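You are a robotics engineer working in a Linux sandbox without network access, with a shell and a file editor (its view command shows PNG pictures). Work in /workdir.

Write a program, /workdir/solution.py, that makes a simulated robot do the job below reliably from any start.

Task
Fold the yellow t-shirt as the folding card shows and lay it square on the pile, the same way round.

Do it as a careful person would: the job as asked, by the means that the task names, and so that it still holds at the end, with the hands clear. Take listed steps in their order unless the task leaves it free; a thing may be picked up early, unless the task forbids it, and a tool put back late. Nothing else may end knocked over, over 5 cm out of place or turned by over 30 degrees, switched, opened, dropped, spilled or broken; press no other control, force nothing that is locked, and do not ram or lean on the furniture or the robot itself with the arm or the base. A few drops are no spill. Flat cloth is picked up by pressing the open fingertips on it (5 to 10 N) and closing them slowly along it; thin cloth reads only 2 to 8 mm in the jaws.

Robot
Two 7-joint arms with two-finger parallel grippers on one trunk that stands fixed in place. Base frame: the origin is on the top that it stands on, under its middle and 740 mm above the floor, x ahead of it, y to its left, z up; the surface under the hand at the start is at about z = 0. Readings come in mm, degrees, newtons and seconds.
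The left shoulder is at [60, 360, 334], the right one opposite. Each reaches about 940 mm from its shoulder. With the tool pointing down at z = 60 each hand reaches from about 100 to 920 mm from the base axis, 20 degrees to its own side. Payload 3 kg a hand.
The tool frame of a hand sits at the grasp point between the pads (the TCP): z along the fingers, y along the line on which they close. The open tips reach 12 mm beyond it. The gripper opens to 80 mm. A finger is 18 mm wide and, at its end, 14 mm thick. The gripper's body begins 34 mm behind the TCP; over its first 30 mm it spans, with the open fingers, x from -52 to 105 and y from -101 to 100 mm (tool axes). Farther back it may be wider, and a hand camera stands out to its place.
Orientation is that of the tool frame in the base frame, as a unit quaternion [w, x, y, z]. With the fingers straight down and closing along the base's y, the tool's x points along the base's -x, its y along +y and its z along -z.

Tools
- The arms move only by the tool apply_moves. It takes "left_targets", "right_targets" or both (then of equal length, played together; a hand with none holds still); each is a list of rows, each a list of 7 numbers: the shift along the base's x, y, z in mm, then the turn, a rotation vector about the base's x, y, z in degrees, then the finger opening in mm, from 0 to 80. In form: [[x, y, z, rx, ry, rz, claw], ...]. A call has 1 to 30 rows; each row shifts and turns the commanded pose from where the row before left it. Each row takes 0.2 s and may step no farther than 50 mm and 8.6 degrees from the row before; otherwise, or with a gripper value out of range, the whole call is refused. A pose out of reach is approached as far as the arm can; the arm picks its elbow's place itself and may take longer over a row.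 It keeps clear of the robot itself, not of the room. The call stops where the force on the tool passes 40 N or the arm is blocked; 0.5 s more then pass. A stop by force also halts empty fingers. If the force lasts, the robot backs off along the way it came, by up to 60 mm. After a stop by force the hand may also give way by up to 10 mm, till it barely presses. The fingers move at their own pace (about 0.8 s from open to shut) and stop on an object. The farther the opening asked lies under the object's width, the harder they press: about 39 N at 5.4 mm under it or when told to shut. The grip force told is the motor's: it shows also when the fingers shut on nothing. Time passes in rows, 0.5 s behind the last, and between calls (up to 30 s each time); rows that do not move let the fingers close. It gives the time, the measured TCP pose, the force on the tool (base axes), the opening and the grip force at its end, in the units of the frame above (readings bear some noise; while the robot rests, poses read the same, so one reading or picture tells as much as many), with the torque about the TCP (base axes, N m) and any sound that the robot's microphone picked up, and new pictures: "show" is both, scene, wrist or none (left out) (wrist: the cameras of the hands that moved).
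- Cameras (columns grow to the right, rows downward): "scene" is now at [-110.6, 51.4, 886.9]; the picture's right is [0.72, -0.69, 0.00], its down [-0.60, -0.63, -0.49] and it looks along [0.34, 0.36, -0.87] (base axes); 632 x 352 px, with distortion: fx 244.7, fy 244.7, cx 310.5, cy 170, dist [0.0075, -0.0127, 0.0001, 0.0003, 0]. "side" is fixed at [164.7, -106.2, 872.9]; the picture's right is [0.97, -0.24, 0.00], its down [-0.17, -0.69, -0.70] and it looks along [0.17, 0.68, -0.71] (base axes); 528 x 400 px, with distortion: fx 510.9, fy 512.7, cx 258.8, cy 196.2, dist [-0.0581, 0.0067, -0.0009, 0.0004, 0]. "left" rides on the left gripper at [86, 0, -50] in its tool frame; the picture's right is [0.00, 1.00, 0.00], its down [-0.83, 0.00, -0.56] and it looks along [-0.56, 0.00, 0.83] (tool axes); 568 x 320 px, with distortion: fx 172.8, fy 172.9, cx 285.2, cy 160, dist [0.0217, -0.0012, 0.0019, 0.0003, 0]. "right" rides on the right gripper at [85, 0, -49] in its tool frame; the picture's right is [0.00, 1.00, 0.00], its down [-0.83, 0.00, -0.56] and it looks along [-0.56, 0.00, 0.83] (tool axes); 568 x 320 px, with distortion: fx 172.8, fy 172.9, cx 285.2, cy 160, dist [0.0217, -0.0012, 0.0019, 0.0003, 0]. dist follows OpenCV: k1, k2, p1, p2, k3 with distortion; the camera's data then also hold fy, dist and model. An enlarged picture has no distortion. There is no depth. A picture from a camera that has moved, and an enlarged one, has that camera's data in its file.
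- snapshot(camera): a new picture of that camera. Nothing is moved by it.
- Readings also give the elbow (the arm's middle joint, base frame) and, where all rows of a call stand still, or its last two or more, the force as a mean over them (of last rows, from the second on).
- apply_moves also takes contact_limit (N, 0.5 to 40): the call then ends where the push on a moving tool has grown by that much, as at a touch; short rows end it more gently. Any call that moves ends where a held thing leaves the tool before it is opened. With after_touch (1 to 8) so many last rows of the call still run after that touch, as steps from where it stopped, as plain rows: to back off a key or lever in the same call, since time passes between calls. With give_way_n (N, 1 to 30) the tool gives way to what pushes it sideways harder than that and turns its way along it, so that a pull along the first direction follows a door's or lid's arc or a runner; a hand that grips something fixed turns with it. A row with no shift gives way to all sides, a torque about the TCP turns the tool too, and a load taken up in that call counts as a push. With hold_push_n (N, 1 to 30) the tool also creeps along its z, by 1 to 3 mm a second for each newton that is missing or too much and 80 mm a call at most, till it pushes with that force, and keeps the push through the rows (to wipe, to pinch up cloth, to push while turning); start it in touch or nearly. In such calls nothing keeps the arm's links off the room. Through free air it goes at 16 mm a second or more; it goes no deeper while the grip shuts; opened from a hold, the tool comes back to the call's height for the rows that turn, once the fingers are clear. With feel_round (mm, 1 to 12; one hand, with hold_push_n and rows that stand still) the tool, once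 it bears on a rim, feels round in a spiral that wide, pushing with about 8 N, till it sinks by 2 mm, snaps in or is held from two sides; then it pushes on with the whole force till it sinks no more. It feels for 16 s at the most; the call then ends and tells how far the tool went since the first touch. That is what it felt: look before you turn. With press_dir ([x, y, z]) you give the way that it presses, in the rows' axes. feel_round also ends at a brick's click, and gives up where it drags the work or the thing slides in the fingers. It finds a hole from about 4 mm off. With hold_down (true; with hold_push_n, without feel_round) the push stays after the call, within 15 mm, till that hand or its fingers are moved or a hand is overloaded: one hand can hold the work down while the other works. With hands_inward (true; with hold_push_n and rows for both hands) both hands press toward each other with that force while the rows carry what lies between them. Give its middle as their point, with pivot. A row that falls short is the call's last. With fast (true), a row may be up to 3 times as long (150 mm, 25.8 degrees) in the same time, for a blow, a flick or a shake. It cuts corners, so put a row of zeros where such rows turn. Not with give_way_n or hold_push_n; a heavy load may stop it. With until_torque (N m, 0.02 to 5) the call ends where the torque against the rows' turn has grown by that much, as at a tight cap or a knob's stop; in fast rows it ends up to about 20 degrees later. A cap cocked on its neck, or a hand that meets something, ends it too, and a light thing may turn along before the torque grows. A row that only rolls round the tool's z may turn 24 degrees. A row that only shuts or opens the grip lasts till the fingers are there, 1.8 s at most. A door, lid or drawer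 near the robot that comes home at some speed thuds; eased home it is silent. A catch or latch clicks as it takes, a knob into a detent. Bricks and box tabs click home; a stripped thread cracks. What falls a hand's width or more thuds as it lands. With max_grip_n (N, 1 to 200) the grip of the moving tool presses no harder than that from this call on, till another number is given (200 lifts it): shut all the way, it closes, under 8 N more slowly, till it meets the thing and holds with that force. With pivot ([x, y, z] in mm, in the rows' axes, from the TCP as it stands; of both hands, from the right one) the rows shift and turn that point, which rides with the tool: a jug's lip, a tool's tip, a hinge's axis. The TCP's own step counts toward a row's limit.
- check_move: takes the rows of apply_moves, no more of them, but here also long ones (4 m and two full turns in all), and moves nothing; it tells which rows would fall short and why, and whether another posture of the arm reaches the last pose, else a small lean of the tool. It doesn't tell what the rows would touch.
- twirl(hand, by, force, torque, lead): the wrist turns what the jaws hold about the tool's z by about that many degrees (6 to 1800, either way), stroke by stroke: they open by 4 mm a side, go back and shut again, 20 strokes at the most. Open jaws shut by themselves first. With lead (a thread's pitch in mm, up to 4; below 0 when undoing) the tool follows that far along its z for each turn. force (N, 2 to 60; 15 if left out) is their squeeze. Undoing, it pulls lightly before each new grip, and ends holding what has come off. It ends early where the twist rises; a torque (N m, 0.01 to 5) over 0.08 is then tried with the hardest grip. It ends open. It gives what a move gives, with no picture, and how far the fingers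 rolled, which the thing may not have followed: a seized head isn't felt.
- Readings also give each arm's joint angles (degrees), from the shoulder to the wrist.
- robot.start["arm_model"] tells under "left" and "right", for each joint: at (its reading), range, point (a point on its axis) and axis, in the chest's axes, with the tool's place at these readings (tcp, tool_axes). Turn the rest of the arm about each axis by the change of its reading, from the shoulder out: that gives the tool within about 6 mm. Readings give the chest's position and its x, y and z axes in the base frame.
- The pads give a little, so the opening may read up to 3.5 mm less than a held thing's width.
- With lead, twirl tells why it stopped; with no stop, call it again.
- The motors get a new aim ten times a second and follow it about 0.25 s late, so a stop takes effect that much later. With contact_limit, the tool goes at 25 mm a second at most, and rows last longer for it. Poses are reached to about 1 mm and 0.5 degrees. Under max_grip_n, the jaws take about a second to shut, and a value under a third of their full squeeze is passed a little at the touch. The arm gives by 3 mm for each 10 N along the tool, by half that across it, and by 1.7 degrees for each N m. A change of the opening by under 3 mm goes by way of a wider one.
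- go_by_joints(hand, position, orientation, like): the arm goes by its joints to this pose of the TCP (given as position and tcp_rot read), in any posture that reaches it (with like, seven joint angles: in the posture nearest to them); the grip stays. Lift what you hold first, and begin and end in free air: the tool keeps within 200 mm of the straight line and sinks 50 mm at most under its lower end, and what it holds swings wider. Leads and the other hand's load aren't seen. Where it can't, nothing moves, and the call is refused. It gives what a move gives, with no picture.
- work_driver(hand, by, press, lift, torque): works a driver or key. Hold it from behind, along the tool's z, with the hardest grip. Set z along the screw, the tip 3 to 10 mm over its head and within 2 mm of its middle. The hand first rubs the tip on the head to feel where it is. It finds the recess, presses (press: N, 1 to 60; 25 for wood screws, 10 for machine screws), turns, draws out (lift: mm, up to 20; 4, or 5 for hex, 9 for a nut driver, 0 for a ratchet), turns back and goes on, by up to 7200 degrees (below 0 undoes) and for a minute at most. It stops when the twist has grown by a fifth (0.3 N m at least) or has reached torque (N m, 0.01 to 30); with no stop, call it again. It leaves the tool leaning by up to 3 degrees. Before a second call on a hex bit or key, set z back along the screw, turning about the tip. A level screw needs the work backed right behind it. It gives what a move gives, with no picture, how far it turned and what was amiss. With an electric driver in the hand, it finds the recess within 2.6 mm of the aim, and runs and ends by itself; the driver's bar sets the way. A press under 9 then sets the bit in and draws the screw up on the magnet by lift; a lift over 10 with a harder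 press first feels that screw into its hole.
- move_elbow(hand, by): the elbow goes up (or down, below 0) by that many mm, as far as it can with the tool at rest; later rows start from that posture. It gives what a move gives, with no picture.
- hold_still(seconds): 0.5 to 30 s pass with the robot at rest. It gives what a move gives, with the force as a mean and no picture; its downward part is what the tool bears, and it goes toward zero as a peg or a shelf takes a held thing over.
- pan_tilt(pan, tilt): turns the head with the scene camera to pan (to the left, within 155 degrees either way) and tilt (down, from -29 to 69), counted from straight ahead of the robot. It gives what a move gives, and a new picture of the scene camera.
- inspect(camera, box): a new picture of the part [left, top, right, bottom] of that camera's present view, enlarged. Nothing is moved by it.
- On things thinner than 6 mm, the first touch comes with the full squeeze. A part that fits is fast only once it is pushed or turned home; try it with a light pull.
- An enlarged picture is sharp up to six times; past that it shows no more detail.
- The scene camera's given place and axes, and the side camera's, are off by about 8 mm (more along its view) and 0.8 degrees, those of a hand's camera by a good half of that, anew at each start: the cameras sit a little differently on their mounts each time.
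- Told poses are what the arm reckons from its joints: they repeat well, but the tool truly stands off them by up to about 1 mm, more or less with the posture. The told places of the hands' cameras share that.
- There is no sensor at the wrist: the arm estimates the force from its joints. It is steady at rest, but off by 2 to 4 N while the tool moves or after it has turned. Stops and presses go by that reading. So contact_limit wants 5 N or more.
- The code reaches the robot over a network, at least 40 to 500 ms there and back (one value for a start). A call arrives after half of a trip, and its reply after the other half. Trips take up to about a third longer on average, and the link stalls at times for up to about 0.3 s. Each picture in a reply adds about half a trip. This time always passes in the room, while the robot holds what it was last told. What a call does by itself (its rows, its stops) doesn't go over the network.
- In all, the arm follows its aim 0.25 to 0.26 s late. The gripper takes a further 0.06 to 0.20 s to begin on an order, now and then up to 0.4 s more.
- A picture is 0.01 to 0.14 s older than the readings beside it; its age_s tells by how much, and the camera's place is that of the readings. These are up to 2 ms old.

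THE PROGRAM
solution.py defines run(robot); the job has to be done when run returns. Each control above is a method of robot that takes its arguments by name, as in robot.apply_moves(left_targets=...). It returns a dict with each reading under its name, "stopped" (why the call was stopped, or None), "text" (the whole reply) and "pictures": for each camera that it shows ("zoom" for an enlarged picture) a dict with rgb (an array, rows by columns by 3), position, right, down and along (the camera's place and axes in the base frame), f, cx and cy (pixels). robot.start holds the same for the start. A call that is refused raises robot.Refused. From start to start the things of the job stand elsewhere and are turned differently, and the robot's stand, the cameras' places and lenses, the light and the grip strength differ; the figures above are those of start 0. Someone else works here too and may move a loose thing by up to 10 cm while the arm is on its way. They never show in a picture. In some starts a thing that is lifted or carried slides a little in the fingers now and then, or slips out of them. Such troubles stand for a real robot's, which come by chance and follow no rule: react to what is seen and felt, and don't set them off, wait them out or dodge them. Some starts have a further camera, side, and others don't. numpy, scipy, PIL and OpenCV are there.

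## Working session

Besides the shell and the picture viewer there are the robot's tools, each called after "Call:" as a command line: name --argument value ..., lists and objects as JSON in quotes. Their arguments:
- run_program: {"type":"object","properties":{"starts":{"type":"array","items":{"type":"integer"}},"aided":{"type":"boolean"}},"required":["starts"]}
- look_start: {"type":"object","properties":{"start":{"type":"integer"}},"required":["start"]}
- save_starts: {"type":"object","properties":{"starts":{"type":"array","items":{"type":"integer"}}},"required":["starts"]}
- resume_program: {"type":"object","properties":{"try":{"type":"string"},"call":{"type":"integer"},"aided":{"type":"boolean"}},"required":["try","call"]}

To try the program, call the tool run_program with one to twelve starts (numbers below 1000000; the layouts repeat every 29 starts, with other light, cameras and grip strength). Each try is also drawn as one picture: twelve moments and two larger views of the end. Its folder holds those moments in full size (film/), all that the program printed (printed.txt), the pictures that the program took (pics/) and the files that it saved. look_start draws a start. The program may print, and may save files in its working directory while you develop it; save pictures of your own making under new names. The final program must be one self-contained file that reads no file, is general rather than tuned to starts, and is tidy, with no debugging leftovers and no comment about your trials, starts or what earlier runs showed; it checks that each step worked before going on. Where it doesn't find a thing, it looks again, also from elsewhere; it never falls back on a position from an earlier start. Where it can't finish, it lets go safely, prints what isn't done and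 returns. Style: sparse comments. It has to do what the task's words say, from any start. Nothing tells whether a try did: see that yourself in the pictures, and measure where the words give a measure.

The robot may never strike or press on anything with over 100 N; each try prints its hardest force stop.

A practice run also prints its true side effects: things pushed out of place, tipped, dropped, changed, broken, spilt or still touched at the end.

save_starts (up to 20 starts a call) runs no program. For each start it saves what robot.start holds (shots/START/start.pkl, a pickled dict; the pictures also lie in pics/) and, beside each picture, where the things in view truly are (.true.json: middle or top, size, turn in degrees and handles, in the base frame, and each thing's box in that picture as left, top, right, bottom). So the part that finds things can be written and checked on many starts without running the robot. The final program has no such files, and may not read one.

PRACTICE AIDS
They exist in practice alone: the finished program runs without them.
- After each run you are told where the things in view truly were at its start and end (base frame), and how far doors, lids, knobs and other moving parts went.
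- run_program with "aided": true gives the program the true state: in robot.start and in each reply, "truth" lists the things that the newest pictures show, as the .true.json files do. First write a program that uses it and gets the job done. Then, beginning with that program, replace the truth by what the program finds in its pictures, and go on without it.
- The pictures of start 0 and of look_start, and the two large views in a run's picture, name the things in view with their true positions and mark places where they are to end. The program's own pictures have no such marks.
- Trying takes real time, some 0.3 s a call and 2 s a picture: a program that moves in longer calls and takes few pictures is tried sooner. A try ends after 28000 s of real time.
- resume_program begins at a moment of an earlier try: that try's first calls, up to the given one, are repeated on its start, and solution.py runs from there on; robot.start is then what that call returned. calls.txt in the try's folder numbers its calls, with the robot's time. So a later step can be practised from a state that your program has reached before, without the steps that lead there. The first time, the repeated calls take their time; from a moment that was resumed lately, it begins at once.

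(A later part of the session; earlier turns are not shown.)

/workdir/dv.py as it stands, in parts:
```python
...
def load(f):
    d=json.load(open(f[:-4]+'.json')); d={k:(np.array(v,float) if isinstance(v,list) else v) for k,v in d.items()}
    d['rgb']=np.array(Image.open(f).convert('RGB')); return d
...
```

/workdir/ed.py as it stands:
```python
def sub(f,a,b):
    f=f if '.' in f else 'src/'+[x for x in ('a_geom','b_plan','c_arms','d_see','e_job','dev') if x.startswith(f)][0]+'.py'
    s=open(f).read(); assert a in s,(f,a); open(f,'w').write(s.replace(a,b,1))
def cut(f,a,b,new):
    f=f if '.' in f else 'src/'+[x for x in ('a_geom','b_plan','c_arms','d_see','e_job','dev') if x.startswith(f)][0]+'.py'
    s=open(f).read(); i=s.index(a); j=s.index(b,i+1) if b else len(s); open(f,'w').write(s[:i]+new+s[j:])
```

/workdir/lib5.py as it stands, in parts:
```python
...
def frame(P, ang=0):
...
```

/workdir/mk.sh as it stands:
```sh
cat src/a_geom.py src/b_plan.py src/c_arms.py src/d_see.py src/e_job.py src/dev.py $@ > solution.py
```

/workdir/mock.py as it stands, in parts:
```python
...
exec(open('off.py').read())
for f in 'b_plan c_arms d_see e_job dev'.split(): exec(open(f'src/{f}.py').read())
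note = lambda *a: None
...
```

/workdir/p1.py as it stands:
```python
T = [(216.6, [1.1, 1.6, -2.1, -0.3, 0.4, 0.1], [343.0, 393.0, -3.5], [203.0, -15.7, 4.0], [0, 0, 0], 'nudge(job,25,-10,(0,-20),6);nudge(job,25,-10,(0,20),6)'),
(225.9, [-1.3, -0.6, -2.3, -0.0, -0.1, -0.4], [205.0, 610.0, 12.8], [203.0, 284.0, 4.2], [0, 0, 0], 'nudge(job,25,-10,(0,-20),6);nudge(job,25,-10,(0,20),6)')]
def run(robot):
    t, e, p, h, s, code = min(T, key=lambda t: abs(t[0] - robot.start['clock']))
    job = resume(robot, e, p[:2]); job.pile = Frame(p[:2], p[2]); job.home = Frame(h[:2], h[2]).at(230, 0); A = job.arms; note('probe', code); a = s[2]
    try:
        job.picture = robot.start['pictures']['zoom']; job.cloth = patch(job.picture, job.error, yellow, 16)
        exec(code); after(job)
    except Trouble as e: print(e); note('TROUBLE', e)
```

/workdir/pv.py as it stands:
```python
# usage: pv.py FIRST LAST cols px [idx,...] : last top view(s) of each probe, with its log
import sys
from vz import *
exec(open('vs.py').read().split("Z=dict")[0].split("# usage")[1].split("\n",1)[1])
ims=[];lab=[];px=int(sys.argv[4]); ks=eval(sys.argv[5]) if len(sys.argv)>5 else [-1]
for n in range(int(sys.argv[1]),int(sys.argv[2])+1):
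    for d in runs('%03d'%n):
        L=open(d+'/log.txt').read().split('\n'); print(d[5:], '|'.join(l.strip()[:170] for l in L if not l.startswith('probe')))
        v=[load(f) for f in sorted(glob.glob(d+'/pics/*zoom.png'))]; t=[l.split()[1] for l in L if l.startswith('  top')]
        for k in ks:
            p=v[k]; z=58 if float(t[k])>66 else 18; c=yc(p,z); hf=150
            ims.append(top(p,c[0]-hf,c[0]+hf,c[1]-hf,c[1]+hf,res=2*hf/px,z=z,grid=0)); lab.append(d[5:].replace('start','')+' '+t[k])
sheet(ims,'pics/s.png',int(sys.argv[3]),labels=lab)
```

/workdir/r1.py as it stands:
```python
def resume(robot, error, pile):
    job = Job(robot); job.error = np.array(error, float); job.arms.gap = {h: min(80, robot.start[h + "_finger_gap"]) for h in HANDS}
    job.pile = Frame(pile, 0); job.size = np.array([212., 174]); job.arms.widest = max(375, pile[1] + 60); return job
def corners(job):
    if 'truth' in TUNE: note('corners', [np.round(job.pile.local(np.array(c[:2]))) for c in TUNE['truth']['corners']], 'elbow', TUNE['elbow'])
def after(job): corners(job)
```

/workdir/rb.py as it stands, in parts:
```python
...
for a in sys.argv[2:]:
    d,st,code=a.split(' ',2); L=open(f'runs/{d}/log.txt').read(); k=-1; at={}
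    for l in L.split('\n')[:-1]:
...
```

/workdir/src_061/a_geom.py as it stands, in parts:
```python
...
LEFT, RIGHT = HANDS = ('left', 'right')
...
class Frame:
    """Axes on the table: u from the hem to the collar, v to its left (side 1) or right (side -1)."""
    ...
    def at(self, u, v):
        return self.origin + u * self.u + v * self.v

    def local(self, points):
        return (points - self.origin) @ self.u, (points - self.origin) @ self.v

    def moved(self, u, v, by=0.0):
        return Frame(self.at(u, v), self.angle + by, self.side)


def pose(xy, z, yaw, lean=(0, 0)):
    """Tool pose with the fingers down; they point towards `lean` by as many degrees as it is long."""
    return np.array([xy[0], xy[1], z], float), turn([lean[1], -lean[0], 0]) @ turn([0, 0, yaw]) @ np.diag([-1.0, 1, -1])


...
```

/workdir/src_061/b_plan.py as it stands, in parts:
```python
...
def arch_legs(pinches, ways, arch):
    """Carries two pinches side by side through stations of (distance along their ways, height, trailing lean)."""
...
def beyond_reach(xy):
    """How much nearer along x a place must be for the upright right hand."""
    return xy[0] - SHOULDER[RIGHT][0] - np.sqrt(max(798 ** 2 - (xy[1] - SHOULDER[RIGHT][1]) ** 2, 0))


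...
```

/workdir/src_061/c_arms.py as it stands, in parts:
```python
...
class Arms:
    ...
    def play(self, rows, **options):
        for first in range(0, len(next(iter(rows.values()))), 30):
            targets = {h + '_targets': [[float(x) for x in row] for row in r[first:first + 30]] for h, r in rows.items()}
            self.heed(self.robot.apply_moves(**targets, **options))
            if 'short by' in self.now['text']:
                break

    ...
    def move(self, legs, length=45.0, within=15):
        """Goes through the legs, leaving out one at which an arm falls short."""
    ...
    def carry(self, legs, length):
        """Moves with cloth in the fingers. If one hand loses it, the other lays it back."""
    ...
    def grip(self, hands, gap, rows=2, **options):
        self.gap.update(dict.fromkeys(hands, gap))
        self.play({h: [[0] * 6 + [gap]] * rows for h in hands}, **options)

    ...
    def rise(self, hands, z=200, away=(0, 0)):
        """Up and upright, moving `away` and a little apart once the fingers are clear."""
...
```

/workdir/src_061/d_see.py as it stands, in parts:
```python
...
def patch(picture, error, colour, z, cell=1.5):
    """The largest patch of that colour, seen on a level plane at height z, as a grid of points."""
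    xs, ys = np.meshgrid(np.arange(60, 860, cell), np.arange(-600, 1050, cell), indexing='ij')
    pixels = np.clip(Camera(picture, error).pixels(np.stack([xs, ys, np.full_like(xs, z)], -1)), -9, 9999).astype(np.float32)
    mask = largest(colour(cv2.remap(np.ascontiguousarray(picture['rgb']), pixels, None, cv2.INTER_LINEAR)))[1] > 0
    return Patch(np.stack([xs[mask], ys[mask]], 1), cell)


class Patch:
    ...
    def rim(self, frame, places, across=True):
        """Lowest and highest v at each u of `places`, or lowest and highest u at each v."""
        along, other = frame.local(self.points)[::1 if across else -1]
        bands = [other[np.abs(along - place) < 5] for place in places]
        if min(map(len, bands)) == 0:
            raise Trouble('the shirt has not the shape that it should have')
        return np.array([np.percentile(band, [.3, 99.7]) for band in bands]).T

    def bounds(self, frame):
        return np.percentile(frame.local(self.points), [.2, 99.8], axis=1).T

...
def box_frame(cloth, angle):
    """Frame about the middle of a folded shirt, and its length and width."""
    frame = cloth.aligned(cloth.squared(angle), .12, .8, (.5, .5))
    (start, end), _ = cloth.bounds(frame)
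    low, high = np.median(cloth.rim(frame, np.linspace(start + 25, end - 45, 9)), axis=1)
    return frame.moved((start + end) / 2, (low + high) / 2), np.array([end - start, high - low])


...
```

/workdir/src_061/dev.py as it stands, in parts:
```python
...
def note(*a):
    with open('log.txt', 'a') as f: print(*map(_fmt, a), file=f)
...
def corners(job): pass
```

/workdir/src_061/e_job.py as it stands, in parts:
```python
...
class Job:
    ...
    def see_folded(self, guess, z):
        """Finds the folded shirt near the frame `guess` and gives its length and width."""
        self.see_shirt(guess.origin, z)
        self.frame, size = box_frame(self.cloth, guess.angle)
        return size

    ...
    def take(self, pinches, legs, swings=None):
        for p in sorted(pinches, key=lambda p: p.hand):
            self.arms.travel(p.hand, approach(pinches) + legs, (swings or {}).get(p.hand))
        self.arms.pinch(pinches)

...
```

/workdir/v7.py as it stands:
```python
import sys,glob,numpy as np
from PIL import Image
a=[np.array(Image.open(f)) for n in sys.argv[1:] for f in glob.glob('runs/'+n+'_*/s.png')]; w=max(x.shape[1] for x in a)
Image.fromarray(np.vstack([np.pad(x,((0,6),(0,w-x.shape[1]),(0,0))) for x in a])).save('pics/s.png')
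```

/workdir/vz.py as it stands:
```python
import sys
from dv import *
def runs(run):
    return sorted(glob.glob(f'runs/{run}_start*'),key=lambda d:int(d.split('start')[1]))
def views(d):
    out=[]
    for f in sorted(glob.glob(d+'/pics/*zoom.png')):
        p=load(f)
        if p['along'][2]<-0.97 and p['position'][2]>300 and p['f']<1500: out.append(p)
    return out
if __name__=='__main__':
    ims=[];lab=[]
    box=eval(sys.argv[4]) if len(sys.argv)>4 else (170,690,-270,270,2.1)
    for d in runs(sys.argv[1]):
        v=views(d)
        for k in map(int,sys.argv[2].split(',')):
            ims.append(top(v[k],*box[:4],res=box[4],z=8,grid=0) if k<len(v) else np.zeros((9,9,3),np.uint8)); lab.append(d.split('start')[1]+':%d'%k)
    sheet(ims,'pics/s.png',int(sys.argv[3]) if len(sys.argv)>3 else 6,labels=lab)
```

View /workdir/pics/s.png

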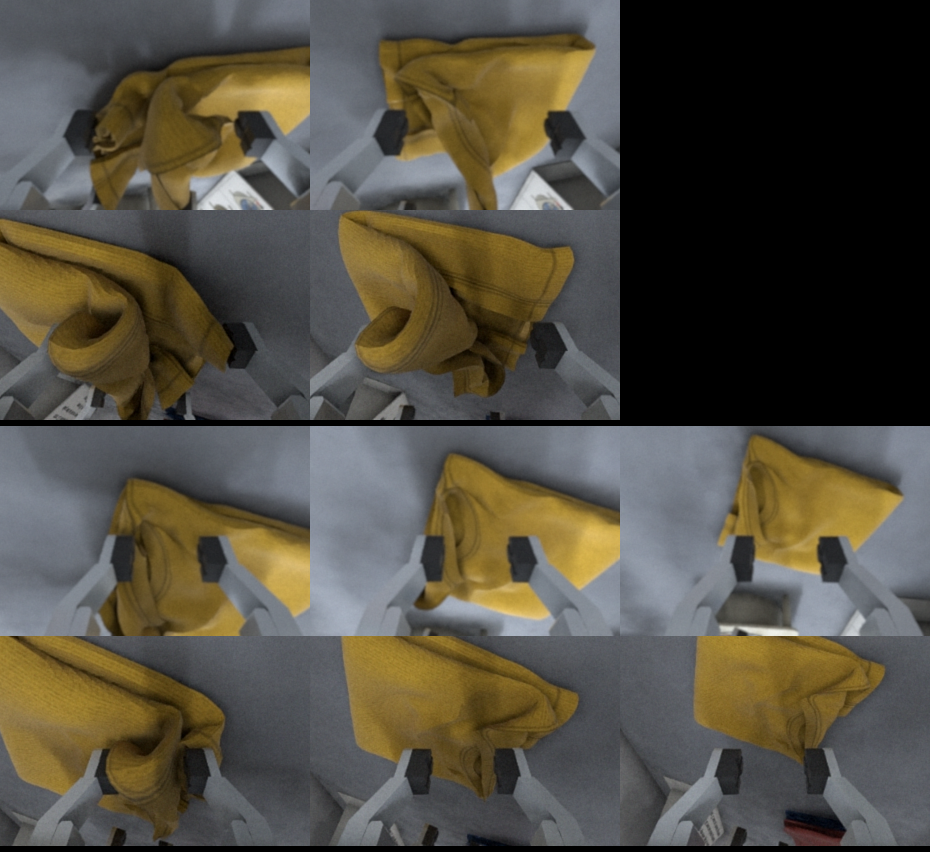

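```bash
cd /workdir; cat > h3.py <<'E'
def over(job, angle, depth=40, lean=5, clear=25, lead=45, zend=45, trail=15, brush=40, gap=36, shift=0, xend=None):
    A = job.arms; packet, (length, _) = box_frame(job.cloth, angle)
    pinches = job.corners(packet, 0, shift, depth=depth, spare=8, height=22, lean=lean, push=10)
    hanging = length - depth; far = hanging + lead
    end = pinches[1].spot + far * packet.u
    back = max(0, beyond_reach(end) + 25, end[0] - (xend or job.home[0] + 140))
    arch = [(-.1 * back, 60, 0), (-.6 * back, 140, 0), (-back, hanging + clear, 0), (55 - back, hanging + 5, 3), (.55 * far - back, .8 * hanging, 8),
            (far - 50 - back, 85, .8 * trail), (far - back, zend, trail), (far + brush - back, zend, trail)]
    legs = arch_legs(pinches, [packet.u] * 2, arch)
    job.take(pinches, legs); A.carry(legs[:3], 22); shots(job); A.carry(legs[3:6], 22); shots(job); A.carry(legs[6:7], 22)
    A.grip(HANDS, gap); shots(job); A.move(legs[-1:], 14, 90); A.rise(HANDS, away=0 * packet.u)
    size = job.see_folded(Frame(pinches[0].spot + (far - back - 70) * packet.u - 72 * packet.v, packet.angle + 180), 18)
    note('bundle', back, job.frame.origin, job.frame.angle, size, np.diff(job.cloth.bounds(job.frame)).T)
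S = []
def shots(job):
    from PIL import Image
    S.append(np.vstack([job.robot.snapshot(camera=c)['pictures'][c]['rgb'][60:, 90:480] for c in HANDS]))
    Image.fromarray(np.hstack(S)).save('s.png')
E
sed -i 's/python v7/python v7/' pv.py; sed -i "s/t=\[l.split()\[1\] for l in L if l.startswith('  top')\]/t=[l.split()[1] for l in L if l.startswith('  top')] or ['0']*9/" pv.py
python rb.py h3.py '061_start436 packet over(job,a)' '061_start447 packet over(job,a)'
```

```text
061_start436 call 69 140.5
061_start447 call 56 112.4
```

Call:
resume_program --try "061_start447" --call 56

```text
start 447: the program ran to its end; ended at 147 s after 25 calls; force stops 0; side effects: none; picture: runs/065_start447/film.png
truly, at the start (base frame, mm): yellow t-shirt middle [436.0, 0.0, 2.0], its own corners (two of the hem, then the upper outer ends) [[193.0, 150.0, 2.0], [217.0, -182.0, 2.0], [568.0, -243.0, 3.0], [533.0, 260.0, 3.0]], the middle of its top edge [639.0, 15.0, 2.0], 100% lying open; folding card middle [642.0, 457.0, 107.0], turned -88.0 degrees; small wire guard middle [350.0, -410.0, 77.0], turned -90.0 degrees; leaflet middle [689.0, -500.0, 133.0], turned -90.0 degrees; spinner nut middle [350.0, -410.0, 61.0], turned -90.0 degrees; black thumb nut middle [436.0, -496.0, 70.0], turned -90.0 degrees; cracked propeller middle [350.0, -410.0, 40.0], turned -70.0 degrees; exhaust fan middle [350.0, -410.0, 37.0], turned -90.0 degrees; folded red t-shirt middle [342.0, 416.0, 31.0], turned -102.0 degrees; black thumb nut middle [264.0, -324.0, 70.0], turned -90.0 degrees; folded blue t-shirt middle [351.0, 415.0, 10.0], turned -105.0 degrees
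truly, at the end (base frame, mm): yellow t-shirt middle [517.0, 25.0, 16.0], its own corners (two of the hem, then the upper outer ends) [[485.0, -34.0, 3.0], [455.0, 41.0, 1.0], [458.0, -3.0, 18.0], [477.0, 30.0, 5.0]], the middle of its top edge [392.0, 41.0, 3.0], 29% lying open; small wire guard middle [350.0, -410.0, 77.0], turned -90.0 degrees; black thumb nut middle [436.0, -496.0, 70.0], turned -90.0 degrees; spinner nut middle [350.0, -410.0, 61.0], turned -90.0 degrees; cracked propeller middle [350.0, -410.0, 40.0], turned -70.0 degrees; exhaust fan middle [350.0, -410.0, 37.0], turned -90.0 degrees; black thumb nut middle [264.0, -324.0, 70.0], turned -90.0 degrees; leaflet middle [689.0, -500.0, 133.0], turned -90.0 degrees
```

```bash
cd /workdir; python pv.py 65 65 1 420; cp pics/s.png pics/s1.png; python v7.py 065; python - <<'E'
from PIL import Image
a,b=Image.open('/workdir/pics/s.png'),Image.open('/workdir/pics/s1.png'); W=Image.new('RGB',(a.width+b.width,max(a.height,b.height))); W.paste(a,(0,0)); W.paste(b,(a.width,0)); W.save('/workdir/pics/s.png')
E
```

```text
065_start447 shut [7.1 7.8]|look -|bundle 140 [507 30] 181 [234 184] [[234 195]]|
```

View /workdir/pics/s.png

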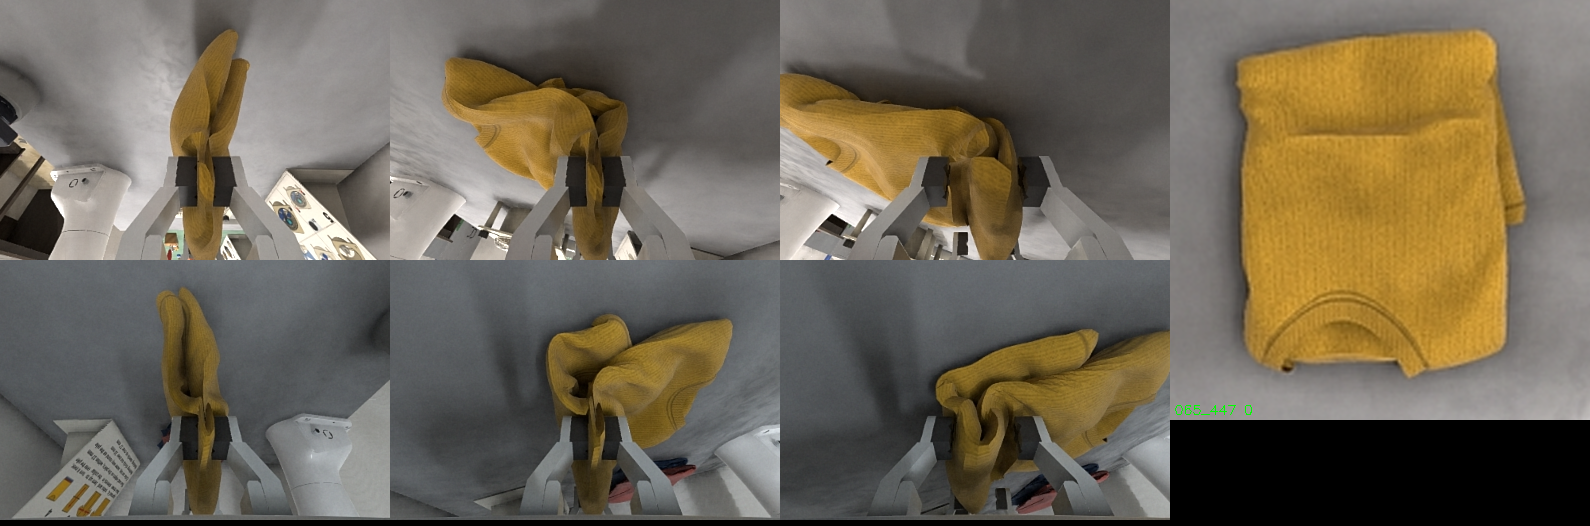

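```bash
cd /workdir; python - <<'E'
from ed import *
cut('h3.py', "    arch = [", "    legs = arch_legs", """    arch = [(-.1 * back, 60, 0), (-.6 * back, 140, 0), (-back, hanging + clear, 0), (25 - back, hanging - 15, 3), (.45 * far - back, .55 * hanging, 8),
            (.75 * far - back, 58, .8 * trail), (far - back, zend, trail), (far + brush - back, zend, trail)]
""")
E
cat > v8.sh <<'E'
python pv.py $1 $2 1 526; cp pics/s.png pics/s1.png; python v7.py $(seq -f %03g $1 $2); python - <<'F'
from PIL import Image
a,b=Image.open('/workdir/pics/s.png'),Image.open('/workdir/pics/s1.png'); W=Image.new('RGB',(a.width+b.width,max(a.height,b.height))); W.paste(a,(0,0)); W.paste(b,(a.width,0)); W.resize((W.width*3//4,W.height*3//4)).save('/workdir/pics/s.png')
F
E
python rb.py h3.py '061_start447 packet over(job,a,lead=120,xend=630,zend=40,brush=25)'
```

```text
061_start447 call 56 112.4
```

Call:
resume_program --try "061_start447" --call 56

```text
start 447: the program ran to its end; ended at 149 s after 26 calls; force stops 0; side effects: none; picture: runs/066_start447/film.png
truly, at the start (base frame, mm): yellow t-shirt middle [436.0, 0.0, 2.0], its own corners (two of the hem, then the upper outer ends) [[193.0, 150.0, 2.0], [217.0, -182.0, 2.0], [568.0, -243.0, 3.0], [533.0, 260.0, 3.0]], the middle of its top edge [639.0, 15.0, 2.0], 100% lying open; folding card middle [642.0, 457.0, 107.0], turned -88.0 degrees; small wire guard middle [350.0, -410.0, 77.0], turned -90.0 degrees; leaflet middle [689.0, -500.0, 133.0], turned -90.0 degrees; spinner nut middle [350.0, -410.0, 61.0], turned -90.0 degrees; black thumb nut middle [436.0, -496.0, 70.0], turned -90.0 degrees; cracked propeller middle [350.0, -410.0, 40.0], turned -70.0 degrees; exhaust fan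 middle [350.0, -410.0, 37.0], turned -90.0 degrees; folded red t-shirt middle [342.0, 416.0, 31.0], turned -102.0 degrees; black thumb nut middle [264.0, -324.0, 70.0], turned -90.0 degrees; folded blue t-shirt middle [351.0, 415.0, 10.0], turned -105.0 degrees
truly, at the end (base frame, mm): yellow t-shirt middle [569.0, 29.0, 13.0], its own corners (two of the hem, then the upper outer ends) [[521.0, -26.0, 7.0], [499.0, 52.0, 2.0], [510.0, 10.0, 24.0], [511.0, 36.0, 1.0]], the middle of its top edge [433.0, 57.0, 2.0], 32% lying open; small wire guard middle [350.0, -410.0, 77.0], turned -90.0 degrees; black thumb nut middle [436.0, -496.0, 70.0], turned -90.0 degrees; spinner nut middle [350.0, -410.0, 61.0], turned -90.0 degrees; cracked propeller middle [350.0, -410.0, 40.0], turned -70.0 degrees; exhaust fan middle [350.0, -410.0, 37.0], turned -90.0 degrees; black thumb nut middle [264.0, -324.0, 70.0], turned -90.0 degrees; leaflet middle [689.0, -500.0, 133.0], turned -90.0 degrees
```

```bash
cd /workdir; sh v8.sh 66 66
```

```text
066_start447 shut [9.7 8.3]|look -|bundle 160 [553 34] 179 [249 190] [[249 195]]|
```

View /workdir/pics/s.png

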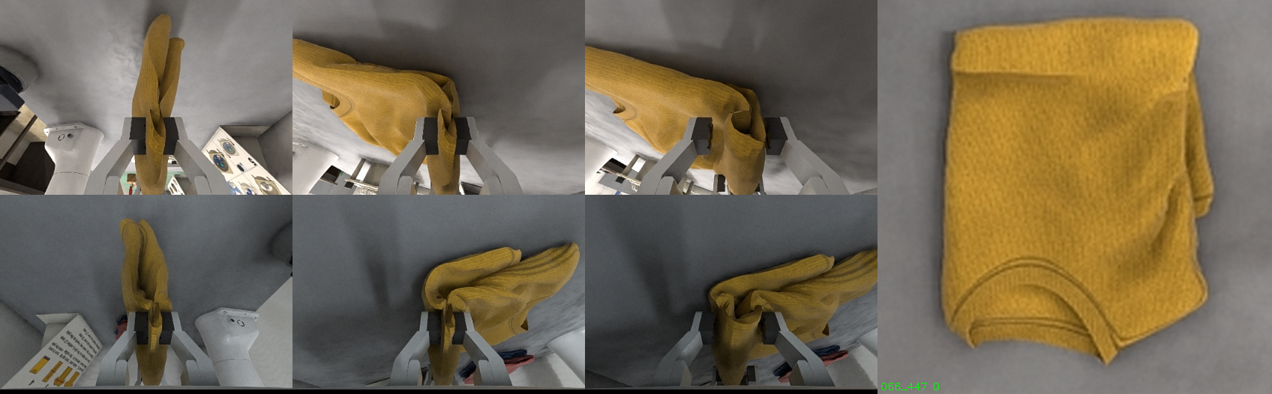

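```bash
cd /workdir; python - <<'E'
from PIL import Image
import json,glob
a=Image.open('runs/061_start447/film.png'); print(a.size); a.crop((0,a.height*55//100,a.width,a.height)).save('pics/s.png')
for f in glob.glob('shots/12/pics/*scene.true.json'):
    J=json.load(open(f)); print([k for k in J])
    for t in J['things']:
        if 'shirt' in t['name']: print(t)
E
```

```text
(1280, 1000)
['time_s', 'things']
{'name': 'yellow t-shirt', 'centre': [436.0, 0.0, 2.0], 'corners': [[193.0, 150.0, 2.0], [217.0, -182.0, 2.0], [568.0, -243.0, 3.0], [533.0, 260.0, 3.0]], 'top_z': 8.0, 'own_corners': [[193.0, 150.0, 2.0], [217.0, -182.0, 2.0], [568.0, -243.0, 3.0], [533.0, 260.0, 3.0]], 'lies_open': 1.0, 'neck': [639.0, 15.0, 2.0], 'box': [281, 111, 493, 303]}
{'name': 'folded red t-shirt', 'centre': [342.0, 416.0, 31.0], 'size': [189.0, 229.0, 21.0], 'yaw': -102.0, 'tilt': 0, 'foot_top_z': [21.0, 42.0], 'box': [191, 297, 268, 353]}
{'name': 'folded blue t-shirt', 'centre': [351.0, 415.0, 10.0], 'size': [189.0, 229.0, 21.0], 'yaw': -105.0, 'tilt': 0, 'foot_top_z': [-2.0, 22.0], 'box': [191, 300, 236, 352]}
```

View /workdir/pics/s.png

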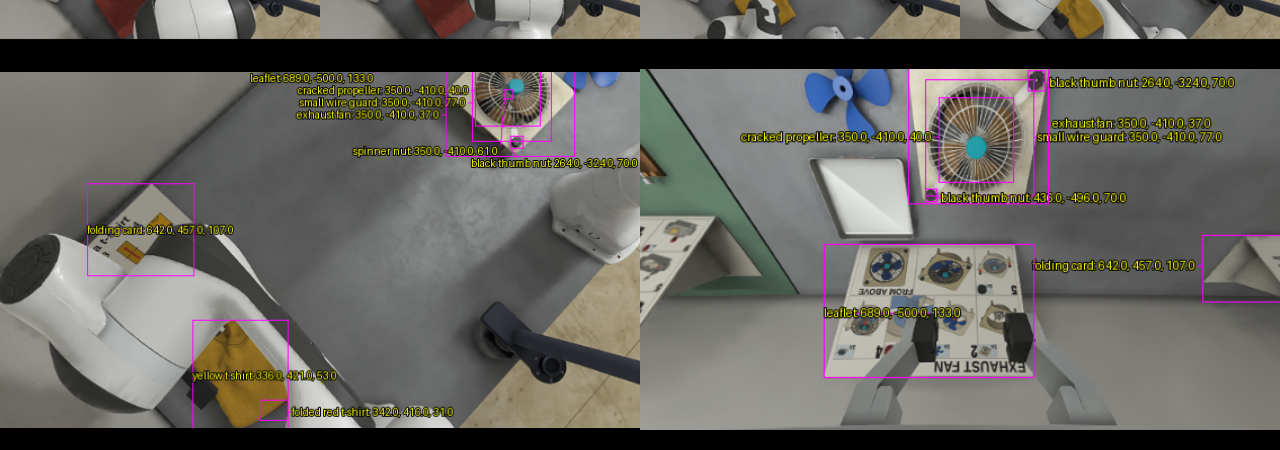

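```bash
cd /workdir; cat > h4.py <<'E'
S = []
def shots(job, name=''):
    from PIL import Image
    R = [job.robot.snapshot(camera=c) for c in HANDS]
    S.append(np.vstack([r['pictures'][c]['rgb'][90:, 130:440] for r, c in zip(R, HANDS)])); Image.fromarray(np.hstack(S)).save('s.png')
    for t in R[0].get('truth', []):
        if t['name'] == 'yellow t-shirt': note(name, job.arms.pose(LEFT)[0][::2], 'neck', t['neck'][::2], 'hem', [c[::2] for c in t['own_corners'][:2]], 'c', t['centre'][::2], [c[::2] for c in t['corners']])
def over(job, angle, depth=71, lean=5, top=20, lead=45, zend=50, trail=15, brush=72, zb=45, gap=36, fwd=0, pics=True, push=10, mid=(55, 5, .55, .8)):
    A = job.arms; packet, (length, _) = box_frame(job.cloth, angle); P = shots if pics else lambda *a: None
    pinches = job.corners(packet, 1, 6, depth=depth, spare=8, height=22, lean=lean, push=push)
    h = length / 2 + np.mean([packet.local(p.spot)[0] for p in pinches]); far = h + lead
    legs = arch_legs(pinches, [-packet.u] * 2, [(0, 60, 0), (0, 130, 0), (5, h + top, 0), (mid[0], h + mid[1], 3), (mid[2] * far, mid[3] * h, 8),
                                          (far - 50, 85, .8 * trail), (far, zend, trail), (far + brush, zb, trail)])
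    note('L', length, h, pinches[0].spot)
    job.take(pinches, legs); P(job, 'shut'); A.carry(legs[:3], 22); P(job, 'hang'); A.carry(legs[3:7], 22); P(job, 'down')
    A.gap.update(dict.fromkeys(HANDS, gap)); A.play({h: [[*(-fwd / 2 * packet.u), 0, 0, 0, 0, gap]] * 2 for h in HANDS})
    P(job, 'open'); A.move(legs[-1:], 14, 90); P(job, 'brush'); A.rise(HANDS, away=60 * packet.u)
    size = job.see_folded(packet.moved(-100, 0, 180), 18)
    note('bundle', job.frame.origin, job.frame.angle, size, np.diff(job.cloth.bounds(job.frame)).T); shots(job, 'end')
E
python rb.py h4.py '061_start447 packet over(job,a)'; cat > v8.sh <<'E'
python pv.py $1 $2 1 466 | tr '|' '\n'; cp pics/s.png pics/s1.png; python v7.py $(seq -f %03g $1 $2); python - <<'F'
from PIL import Image
a,b=Image.open('/workdir/pics/s.png'),Image.open('/workdir/pics/s1.png'); a=a.crop((0,0,max(a.width-310,1),a.height)); W=Image.new('RGB',(a.width+b.width,max(a.height,b.height))); W.paste(a,(0,0)); W.paste(b,(a.width,0)); W.resize((W.width*3//4,W.height*3//4)).save('/workdir/pics/s.png')
F
E
```

```text
061_start447 call 56 112.4
```

Call:
resume_program --try "061_start447" --call 56 --aided true

```text
start 447: the program ran to its end; ended at 152 s after 30 calls; force stops 0; side effects: none; picture: runs/067_start447/film.png
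truly, at the start (base frame, mm): yellow t-shirt middle [436.0, 0.0, 2.0], its own corners (two of the hem, then the upper outer ends) [[193.0, 150.0, 2.0], [217.0, -182.0, 2.0], [568.0, -243.0, 3.0], [533.0, 260.0, 3.0]], the middle of its top edge [639.0, 15.0, 2.0], 100% lying open; folding card middle [642.0, 457.0, 107.0], turned -88.0 degrees; small wire guard middle [350.0, -410.0, 77.0], turned -90.0 degrees; leaflet middle [689.0, -500.0, 133.0], turned -90.0 degrees; spinner nut middle [350.0, -410.0, 61.0], turned -90.0 degrees; black thumb nut middle [436.0, -496.0, 70.0], turned -90.0 degrees; cracked propeller middle [350.0, -410.0, 40.0], turned -70.0 degrees; exhaust fan middle [350.0, -410.0, 37.0], turned -90.0 degrees; folded red t-shirt middle [342.0, 416.0, 31.0], turned -102.0 degrees; black thumb nut middle [264.0, -324.0, 70.0], turned -90.0 degrees; folded blue t-shirt middle [351.0, 415.0, 10.0], turned -105.0 degrees
truly, at the end (base frame, mm): yellow t-shirt middle [434.0, 19.0, 14.0], its own corners (two of the hem, then the upper outer ends) [[334.0, -19.0, 12.0], [348.0, 31.0, 7.0], [402.0, 7.0, 27.0], [397.0, 42.0, 7.0]], the middle of its top edge [377.0, 51.0, 27.0], 25% lying open; small wire guard middle [350.0, -410.0, 77.0], turned -90.0 degrees; black thumb nut middle [436.0, -496.0, 70.0], turned -90.0 degrees; spinner nut middle [350.0, -410.0, 61.0], turned -90.0 degrees; cracked propeller middle [350.0, -410.0, 40.0], turned -70.0 degrees; exhaust fan middle [350.0, -410.0, 37.0], turned -90.0 degrees; black thumb nut middle [264.0, -324.0, 70.0], turned -90.0 degrees; leaflet middle [689.0, -500.0, 133.0], turned -90.0 degrees
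```

```bash
cd /workdir; sh v8.sh 67 67
```

```text
067_start447 L 231 150 [594 101]
shut [7.8 8.7]
shut [595 22] neck [607 8.0] hem [[582 39] [602 39]] c [530 13.0] [[436 5.0] [440 8.0] [593 1.0] [598 24]]
hang [588 168] neck [600 154] hem [[574 182] [583 181]] c [571 95] [[532 18.0] [537 25] [572 168] [590 168]]
down [400 51] neck [415 43] hem [[381 65] [385 58]] c [441 22] [[378 59] [516 5.0] [536 17.0] [398 61]]
open [400 50] neck [410 34] hem [[377 55] [365 40]] c [440 19.0] [[364 41] [516 3.0] [537 15.0] [393 62]]
brush [327 46] neck [372 34] hem [[334 12.0] [348 7.0]] c [434 14.0] [[331 2.0] [517 4.0] [537 15.0] [343 21]]
top 47
bundle [436 23] 176 [193 182] [[193 185]]
end [509 401] neck [377 27] hem [[334 12.0] [348 7.0]] c [434 14.0] [[331 2.0] [517 4.0] [537 15.0] [345 25]]
```

View /workdir/pics/s.png

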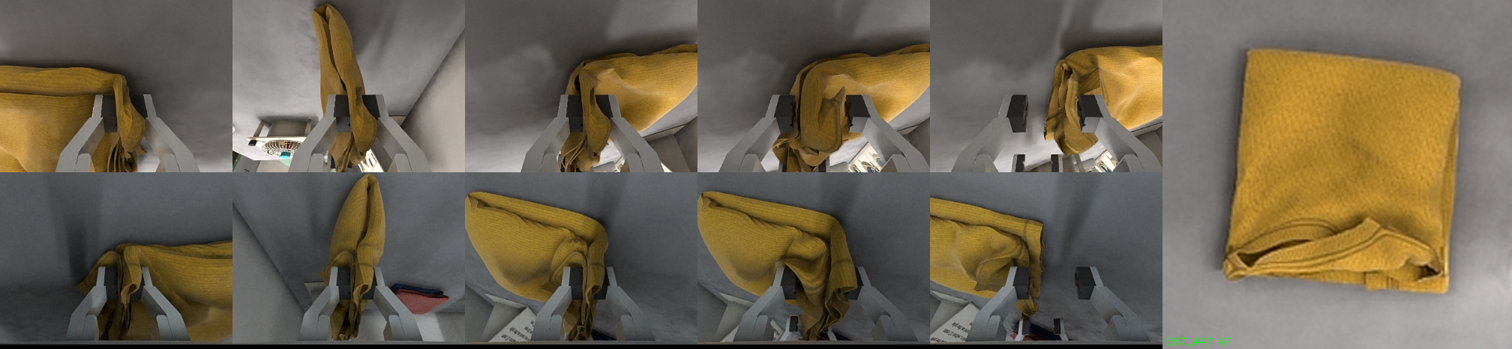

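```bash
cd /workdir; python rb.py h4.py '061_start447 packet over(job,a,zb=35,brush=85,zend=45,pics=False)'
```

```text
061_start447 call 56 112.4
```

Call:
resume_program --try "061_start447" --call 56 --aided true

```text
start 447: the program ran to its end; ended at 147 s after 20 calls; force stops 0; side effects: none; picture: runs/068_start447/film.png
truly, at the start (base frame, mm): yellow t-shirt middle [436.0, 0.0, 2.0], its own corners (two of the hem, then the upper outer ends) [[193.0, 150.0, 2.0], [217.0, -182.0, 2.0], [568.0, -243.0, 3.0], [533.0, 260.0, 3.0]], the middle of its top edge [639.0, 15.0, 2.0], 100% lying open; folding card middle [642.0, 457.0, 107.0], turned -88.0 degrees; small wire guard middle [350.0, -410.0, 77.0], turned -90.0 degrees; leaflet middle [689.0, -500.0, 133.0], turned -90.0 degrees; spinner nut middle [350.0, -410.0, 61.0], turned -90.0 degrees; black thumb nut middle [436.0, -496.0, 70.0], turned -90.0 degrees; cracked propeller middle [350.0, -410.0, 40.0], turned -70.0 degrees; exhaust fan middle [350.0, -410.0, 37.0], turned -90.0 degrees; folded red t-shirt middle [342.0, 416.0, 31.0], turned -102.0 degrees; black thumb nut middle [264.0, -324.0, 70.0], turned -90.0 degrees; folded blue t-shirt middle [351.0, 415.0, 10.0], turned -105.0 degrees
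truly, at the end (base frame, mm): yellow t-shirt middle [438.0, 21.0, 13.0], its own corners (two of the hem, then the upper outer ends) [[341.0, -19.0, 11.0], [350.0, 30.0, 6.0], [415.0, 8.0, 29.0], [405.0, 42.0, 7.0]], the middle of its top edge [339.0, 62.0, 2.0], 27% lying open; small wire guard middle [350.0, -410.0, 77.0], turned -90.0 degrees; black thumb nut middle [436.0, -496.0, 70.0], turned -90.0 degrees; spinner nut middle [350.0, -410.0, 61.0], turned -90.0 degrees; cracked propeller middle [350.0, -410.0, 40.0], turned -70.0 degrees; exhaust fan middle [350.0, -410.0, 37.0], turned -90.0 degrees; black thumb nut middle [264.0, -324.0, 70.0], turned -90.0 degrees; leaflet middle [689.0, -500.0, 133.0], turned -90.0 degrees
```

```bash
cd /workdir; python rb.py h4.py '061_start447 packet over(job,a,zb=50,brush=85,zend=55,trail=32,pics=False)'
```

```text
061_start447 call 56 112.4
```

Call:
resume_program --try "061_start447" --call 56 --aided true

```text
start 447: the program ran to its end; ended at 148 s after 20 calls; force stops 0; side effects: none; picture: runs/069_start447/film.png
truly, at the start (base frame, mm): yellow t-shirt middle [436.0, 0.0, 2.0], its own corners (two of the hem, then the upper outer ends) [[193.0, 150.0, 2.0], [217.0, -182.0, 2.0], [568.0, -243.0, 3.0], [533.0, 260.0, 3.0]], the middle of its top edge [639.0, 15.0, 2.0], 100% lying open; folding card middle [642.0, 457.0, 107.0], turned -88.0 degrees; small wire guard middle [350.0, -410.0, 77.0], turned -90.0 degrees; leaflet middle [689.0, -500.0, 133.0], turned -90.0 degrees; spinner nut middle [350.0, -410.0, 61.0], turned -90.0 degrees; black thumb nut middle [436.0, -496.0, 70.0], turned -90.0 degrees; cracked propeller middle [350.0, -410.0, 40.0], turned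 -70.0 degrees; exhaust fan middle [350.0, -410.0, 37.0], turned -90.0 degrees; folded red t-shirt middle [342.0, 416.0, 31.0], turned -102.0 degrees; black thumb nut middle [264.0, -324.0, 70.0], turned -90.0 degrees; folded blue t-shirt middle [351.0, 415.0, 10.0], turned -105.0 degrees
truly, at the end (base frame, mm): yellow t-shirt middle [443.0, 20.0, 14.0], its own corners (two of the hem, then the upper outer ends) [[344.0, -20.0, 11.0], [355.0, 28.0, 7.0], [409.0, 6.0, 27.0], [409.0, 40.0, 7.0]], the middle of its top edge [382.0, 47.0, 24.0], 25% lying open; small wire guard middle [350.0, -410.0, 77.0], turned -90.0 degrees; black thumb nut middle [436.0, -496.0, 70.0], turned -90.0 degrees; spinner nut middle [350.0, -410.0, 61.0], turned -90.0 degrees; cracked propeller middle [350.0, -410.0, 40.0], turned -70.0 degrees; exhaust fan middle [350.0, -410.0, 37.0], turned -90.0 degrees; black thumb nut middle [264.0, -324.0, 70.0], turned -90.0 degrees; leaflet middle [689.0, -500.0, 133.0], turned -90.0 degrees
```

```bash
cd /workdir; python rb.py h4.py '061_start447 packet over(job,a,gap=20,brush=85,pics=False)'
```

```text
061_start447 call 56 112.4
```

Call:
resume_program --try "061_start447" --call 56 --aided true

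```text
start 447: the program ran to its end; ended at 159 s after 24 calls; force stops 1, the hardest at 55 N; side effects: child tee is still touched; picture: runs/070_start447/film.png
truly, at the start (base frame, mm): yellow t-shirt middle [436.0, 0.0, 2.0], its own corners (two of the hem, then the upper outer ends) [[193.0, 150.0, 2.0], [217.0, -182.0, 2.0], [568.0, -243.0, 3.0], [533.0, 260.0, 3.0]], the middle of its top edge [639.0, 15.0, 2.0], 100% lying open; folding card middle [642.0, 457.0, 107.0], turned -88.0 degrees; small wire guard middle [350.0, -410.0, 77.0], turned -90.0 degrees; leaflet middle [689.0, -500.0, 133.0], turned -90.0 degrees; spinner nut middle [350.0, -410.0, 61.0], turned -90.0 degrees; black thumb nut middle [436.0, -496.0, 70.0], turned -90.0 degrees; cracked propeller middle [350.0, -410.0, 40.0], turned -70.0 degrees; exhaust fan middle [350.0, -410.0, 37.0], turned -90.0 degrees; folded red t-shirt middle [342.0, 416.0, 31.0], turned -102.0 degrees; black thumb nut middle [264.0, -324.0, 70.0], turned -90.0 degrees; folded blue t-shirt middle [351.0, 415.0, 10.0], turned -105.0 degrees
truly, at the end (base frame, mm): yellow t-shirt middle [396.0, -427.0, 274.0], its own corners (two of the hem, then the upper outer ends) [[423.0, -428.0, 390.0], [408.0, -389.0, 333.0], [411.0, -470.0, 252.0], [440.0, -422.0, 296.0]], the middle of its top edge [459.0, -453.0, 317.0], 12% lying open; small wire guard middle [350.0, -410.0, 77.0], turned -90.0 degrees; black thumb nut middle [436.0, -496.0, 70.0], turned -90.0 degrees; spinner nut middle [350.0, -410.0, 61.0], turned -90.0 degrees; cracked propeller middle [350.0, -410.0, 40.0], turned -70.0 degrees; exhaust fan middle [350.0, -410.0, 37.0], turned -90.0 degrees; black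 thumb nut middle [264.0, -324.0, 70.0], turned -90.0 degrees; folding card middle [642.0, 457.0, 107.0], turned -88.0 degrees; folded red t-shirt middle [342.0, 416.0, 31.0], turned -102.0 degrees; folded blue t-shirt middle [351.0, 415.0, 10.0], turned -105.0 degrees; leaflet middle [689.0, -500.0, 133.0], turned -90.0 degrees
stopped (left hand): the force on the tool passed its limit at 55 N (the readings are from after the stop); the commanded pose is now the measured one
```

```bash
cd /workdir; python pv.py 68 70 3 330
```

```text
068_start447 L 231 150 [594 101]|shut [7.8 10.4]|top 37|bundle [430 26] 176 [212 185] [[212 187]]|end [509 400] neck [339 2.0] hem [[341 11.0] [350 6.0]] c [438 13.0] [[338 2.0] [524 5.0] [541 13.0] [323 24]]|
069_start447 L 231 150 [594 101]|shut [7.8 10.4]|top 46|bundle [444 24] 177 [191 182] [[191 186]]|end [509 400] neck [382 24] hem [[344 11.0] [355 7.0]] c [443 14.0] [[342 2.0] [528 3.0] [537 16.0] [352 35]]|
070_start447 L 231 150 [594 101]|shut [7.6 10.6]|top 415|top 415|top 414|!! [stopped (left hand): the force on the tool passed its limit at 55 N (the readings are from after the stop); the commanded pose is now the measured one] [[461 531 399]|TROUBLE stopped (left hand): the force on the tool passed its limit at 55 N (the readings are from after the stop); the commanded pose is now the measured one|
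```

View /workdir/pics/s.png

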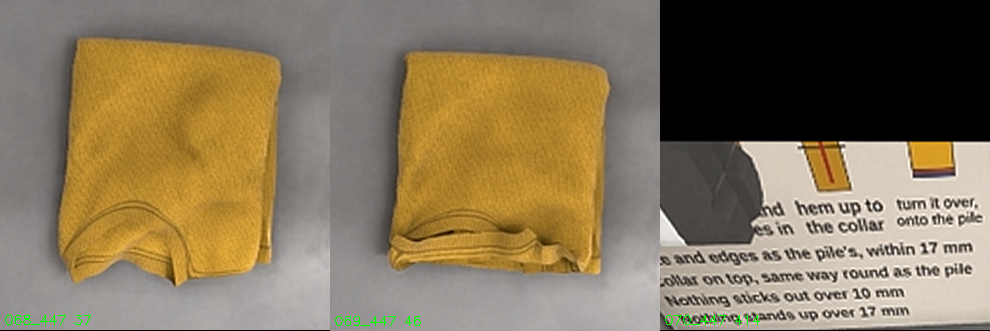

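```bash
cd /workdir; cat > co.py <<'E'
import sys,re
from vz import *
for f in 'a_geom b_plan c_arms d_see dev'.split(): exec(open(f'src/{f}.py').read())
for r in sys.argv[1:]:
  for d in runs(r):
    F=sorted(glob.glob(d+'/pics/*zoom.png')); at={}; k=-1; V={}
    for l in open(d+'/log.txt'):
        w=l.split()[0]
        if w in('top','look'): k+=1
        else: at[w]=k; V[w]=re.sub(r'[\[\]]','',l).split()[1:]
    if 'packet' not in at: continue
    err=np.array(V['mount'][:6],float); out=[]
    for st,z in (('strip',8),('packet',10),('bundle',18),('after',58)):
        if st not in at: continue
        c=patch(load(F[at[st]]),err,yellow,z); a=float(V[st][2])+(float(V['pile'][2]) if st=='after' else 0); f,s=box_frame(c,a); u,v=f.local(c.points)
        lo,hi=c.rim(f,[u.max()-42])[:,0]; m=(lo+hi)/2
        tips=[v[(u>u[s_].max()-3)&s_].mean() for s_ in ((v<m-15)&(v>m-78),(v>m+15)&(v<m+78))]
        out.append(f'{st} W{hi-lo:.0f} off{np.mean(tips)-m:4.0f} ({tips[1]-tips[0]:.0f})')
    print(d[5:].replace('start',''), 'collar',V['half'][-1],'side',V['half'][4],'tip',V['half'][8], ' | '.join(out))
E
python co.py 058 061
```

```text
058_406 collar 88 side 254 tip 325 strip W176 off   5 (98) | packet W177 off   4 (100)
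058_407 collar 90 side 260 tip 336 strip W186 off   7 (104) | packet W186 off   8 (102) | bundle W179 off  -8 (96) | after W207 off   4 (97)
058_410 collar 90 side 255 tip 333 strip W189 off   6 (104) | packet W189 off   9 (103) | bundle W183 off   4 (98) | after W181 off  -5 (102)
058_415 collar 85 side 256 tip 322 strip W191 off  16 (102) | packet W190 off  14 (102) | bundle W185 off -22 (92) | after W212 off   2 (78)
058_419 collar 93 side 262 tip 341 strip W184 off   4 (105) | packet W184 off   6 (103) | bundle W188 off  -8 (87) | after W189 off  -5 (91)
058_421 collar 102 side 264 tip 343 strip W188 off   2 (106) | packet W188 off   4 (104) | bundle W183 off   5 (63) | after W191 off  -1 (91)
058_422 collar 93 side 263 tip 338 strip W188 off   6 (105) | packet W189 off   7 (103) | bundle W182 off  -9 (91) | after W186 off  -8 (86)
058_423 collar 87 side 259 tip 331 strip W185 off -11 (102) | packet W189 off -13 (101) | bundle W189 off   9 (87) | after W184 off   8 (81)
058_428 collar 88 side 260 tip 333 strip W182 off   9 (106) | packet W185 off   9 (104) | bundle W186 off -13 (89) | after W194 off  -8 (93)
058_429 collar 89 side 263 tip 335 strip W185 off   9 (105) | packet W186 off  10 (103) | bundle W191 off -12 (89) | after W194 off  -6 (93)
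061_435 collar 91 side 261 tip 339 strip W184 off   2 (104) | packet W185 off   4 (104) | bundle W176 off  -1 (93) | after W202 off   3 (100)
061_436 collar 79 side 258 tip 333 strip W187 off  15 (101) | packet W187 off  11 (95) | bundle W207 off  -1 (33) | after W159 off   5 (129)
061_438 collar 82 side 255 tip 331 strip W186 off -13 (103) | packet W185 off -12 (103) | bundle W189 off   4 (89) | after W180 off   7 (76)
061_441 collar 91 side 259 tip 342 strip W185 off   2 (105) | packet W184 off   6 (104) | bundle W180 off  -2 (76) | after W185 off  -3 (86)
061_442 collar 102 side 260 tip 342 strip W185 off  -7 (105) | packet W191 off  -7 (105) | bundle W195 off  19 (97) | after W154 off   1 (74)
061_443 collar 92 side 253 tip 341 strip W186 off  -1 (104) | packet W187 off   2 (104) | bundle W175 off   4 (71) | after W184 off  -6 (101)
061_447 collar 84 side 258 tip 326 strip W186 off  13 (95) | packet W186 off  15 (95) | bundle W183 off  -1 (93) | after W182 off -18 (80)
061_453 collar 88 side 257 tip 339 strip W185 off   6 (105) | packet W189 off   9 (104) | bundle W183 off -13 (94) | after W194 off  -4 (96)
061_456 collar 91 side 255 tip 344 strip W185 off  -1 (104) | packet W188 off   2 (103) | bundle W177 off   4 (112) | after W193 off  10 (98)
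061_460 collar 86 side 255 tip 330 strip W182 off   8 (103) | packet W183 off   8 (102) | bundle W180 off  -8 (58) | after W180 off  -3 (70)
061_461 collar 96 side 257 tip 337 strip W185 off  -7 (104) | packet W188 off  -6 (105) | bundle W199 off  -6 (66) | after W190 off   2 (77)
061_462 collar 90 side 258 tip 338 strip W190 off   7 (104) | packet W192 off  10 (104) | bundle W185 off   1 (71) | after W185 off -13 (84)
```

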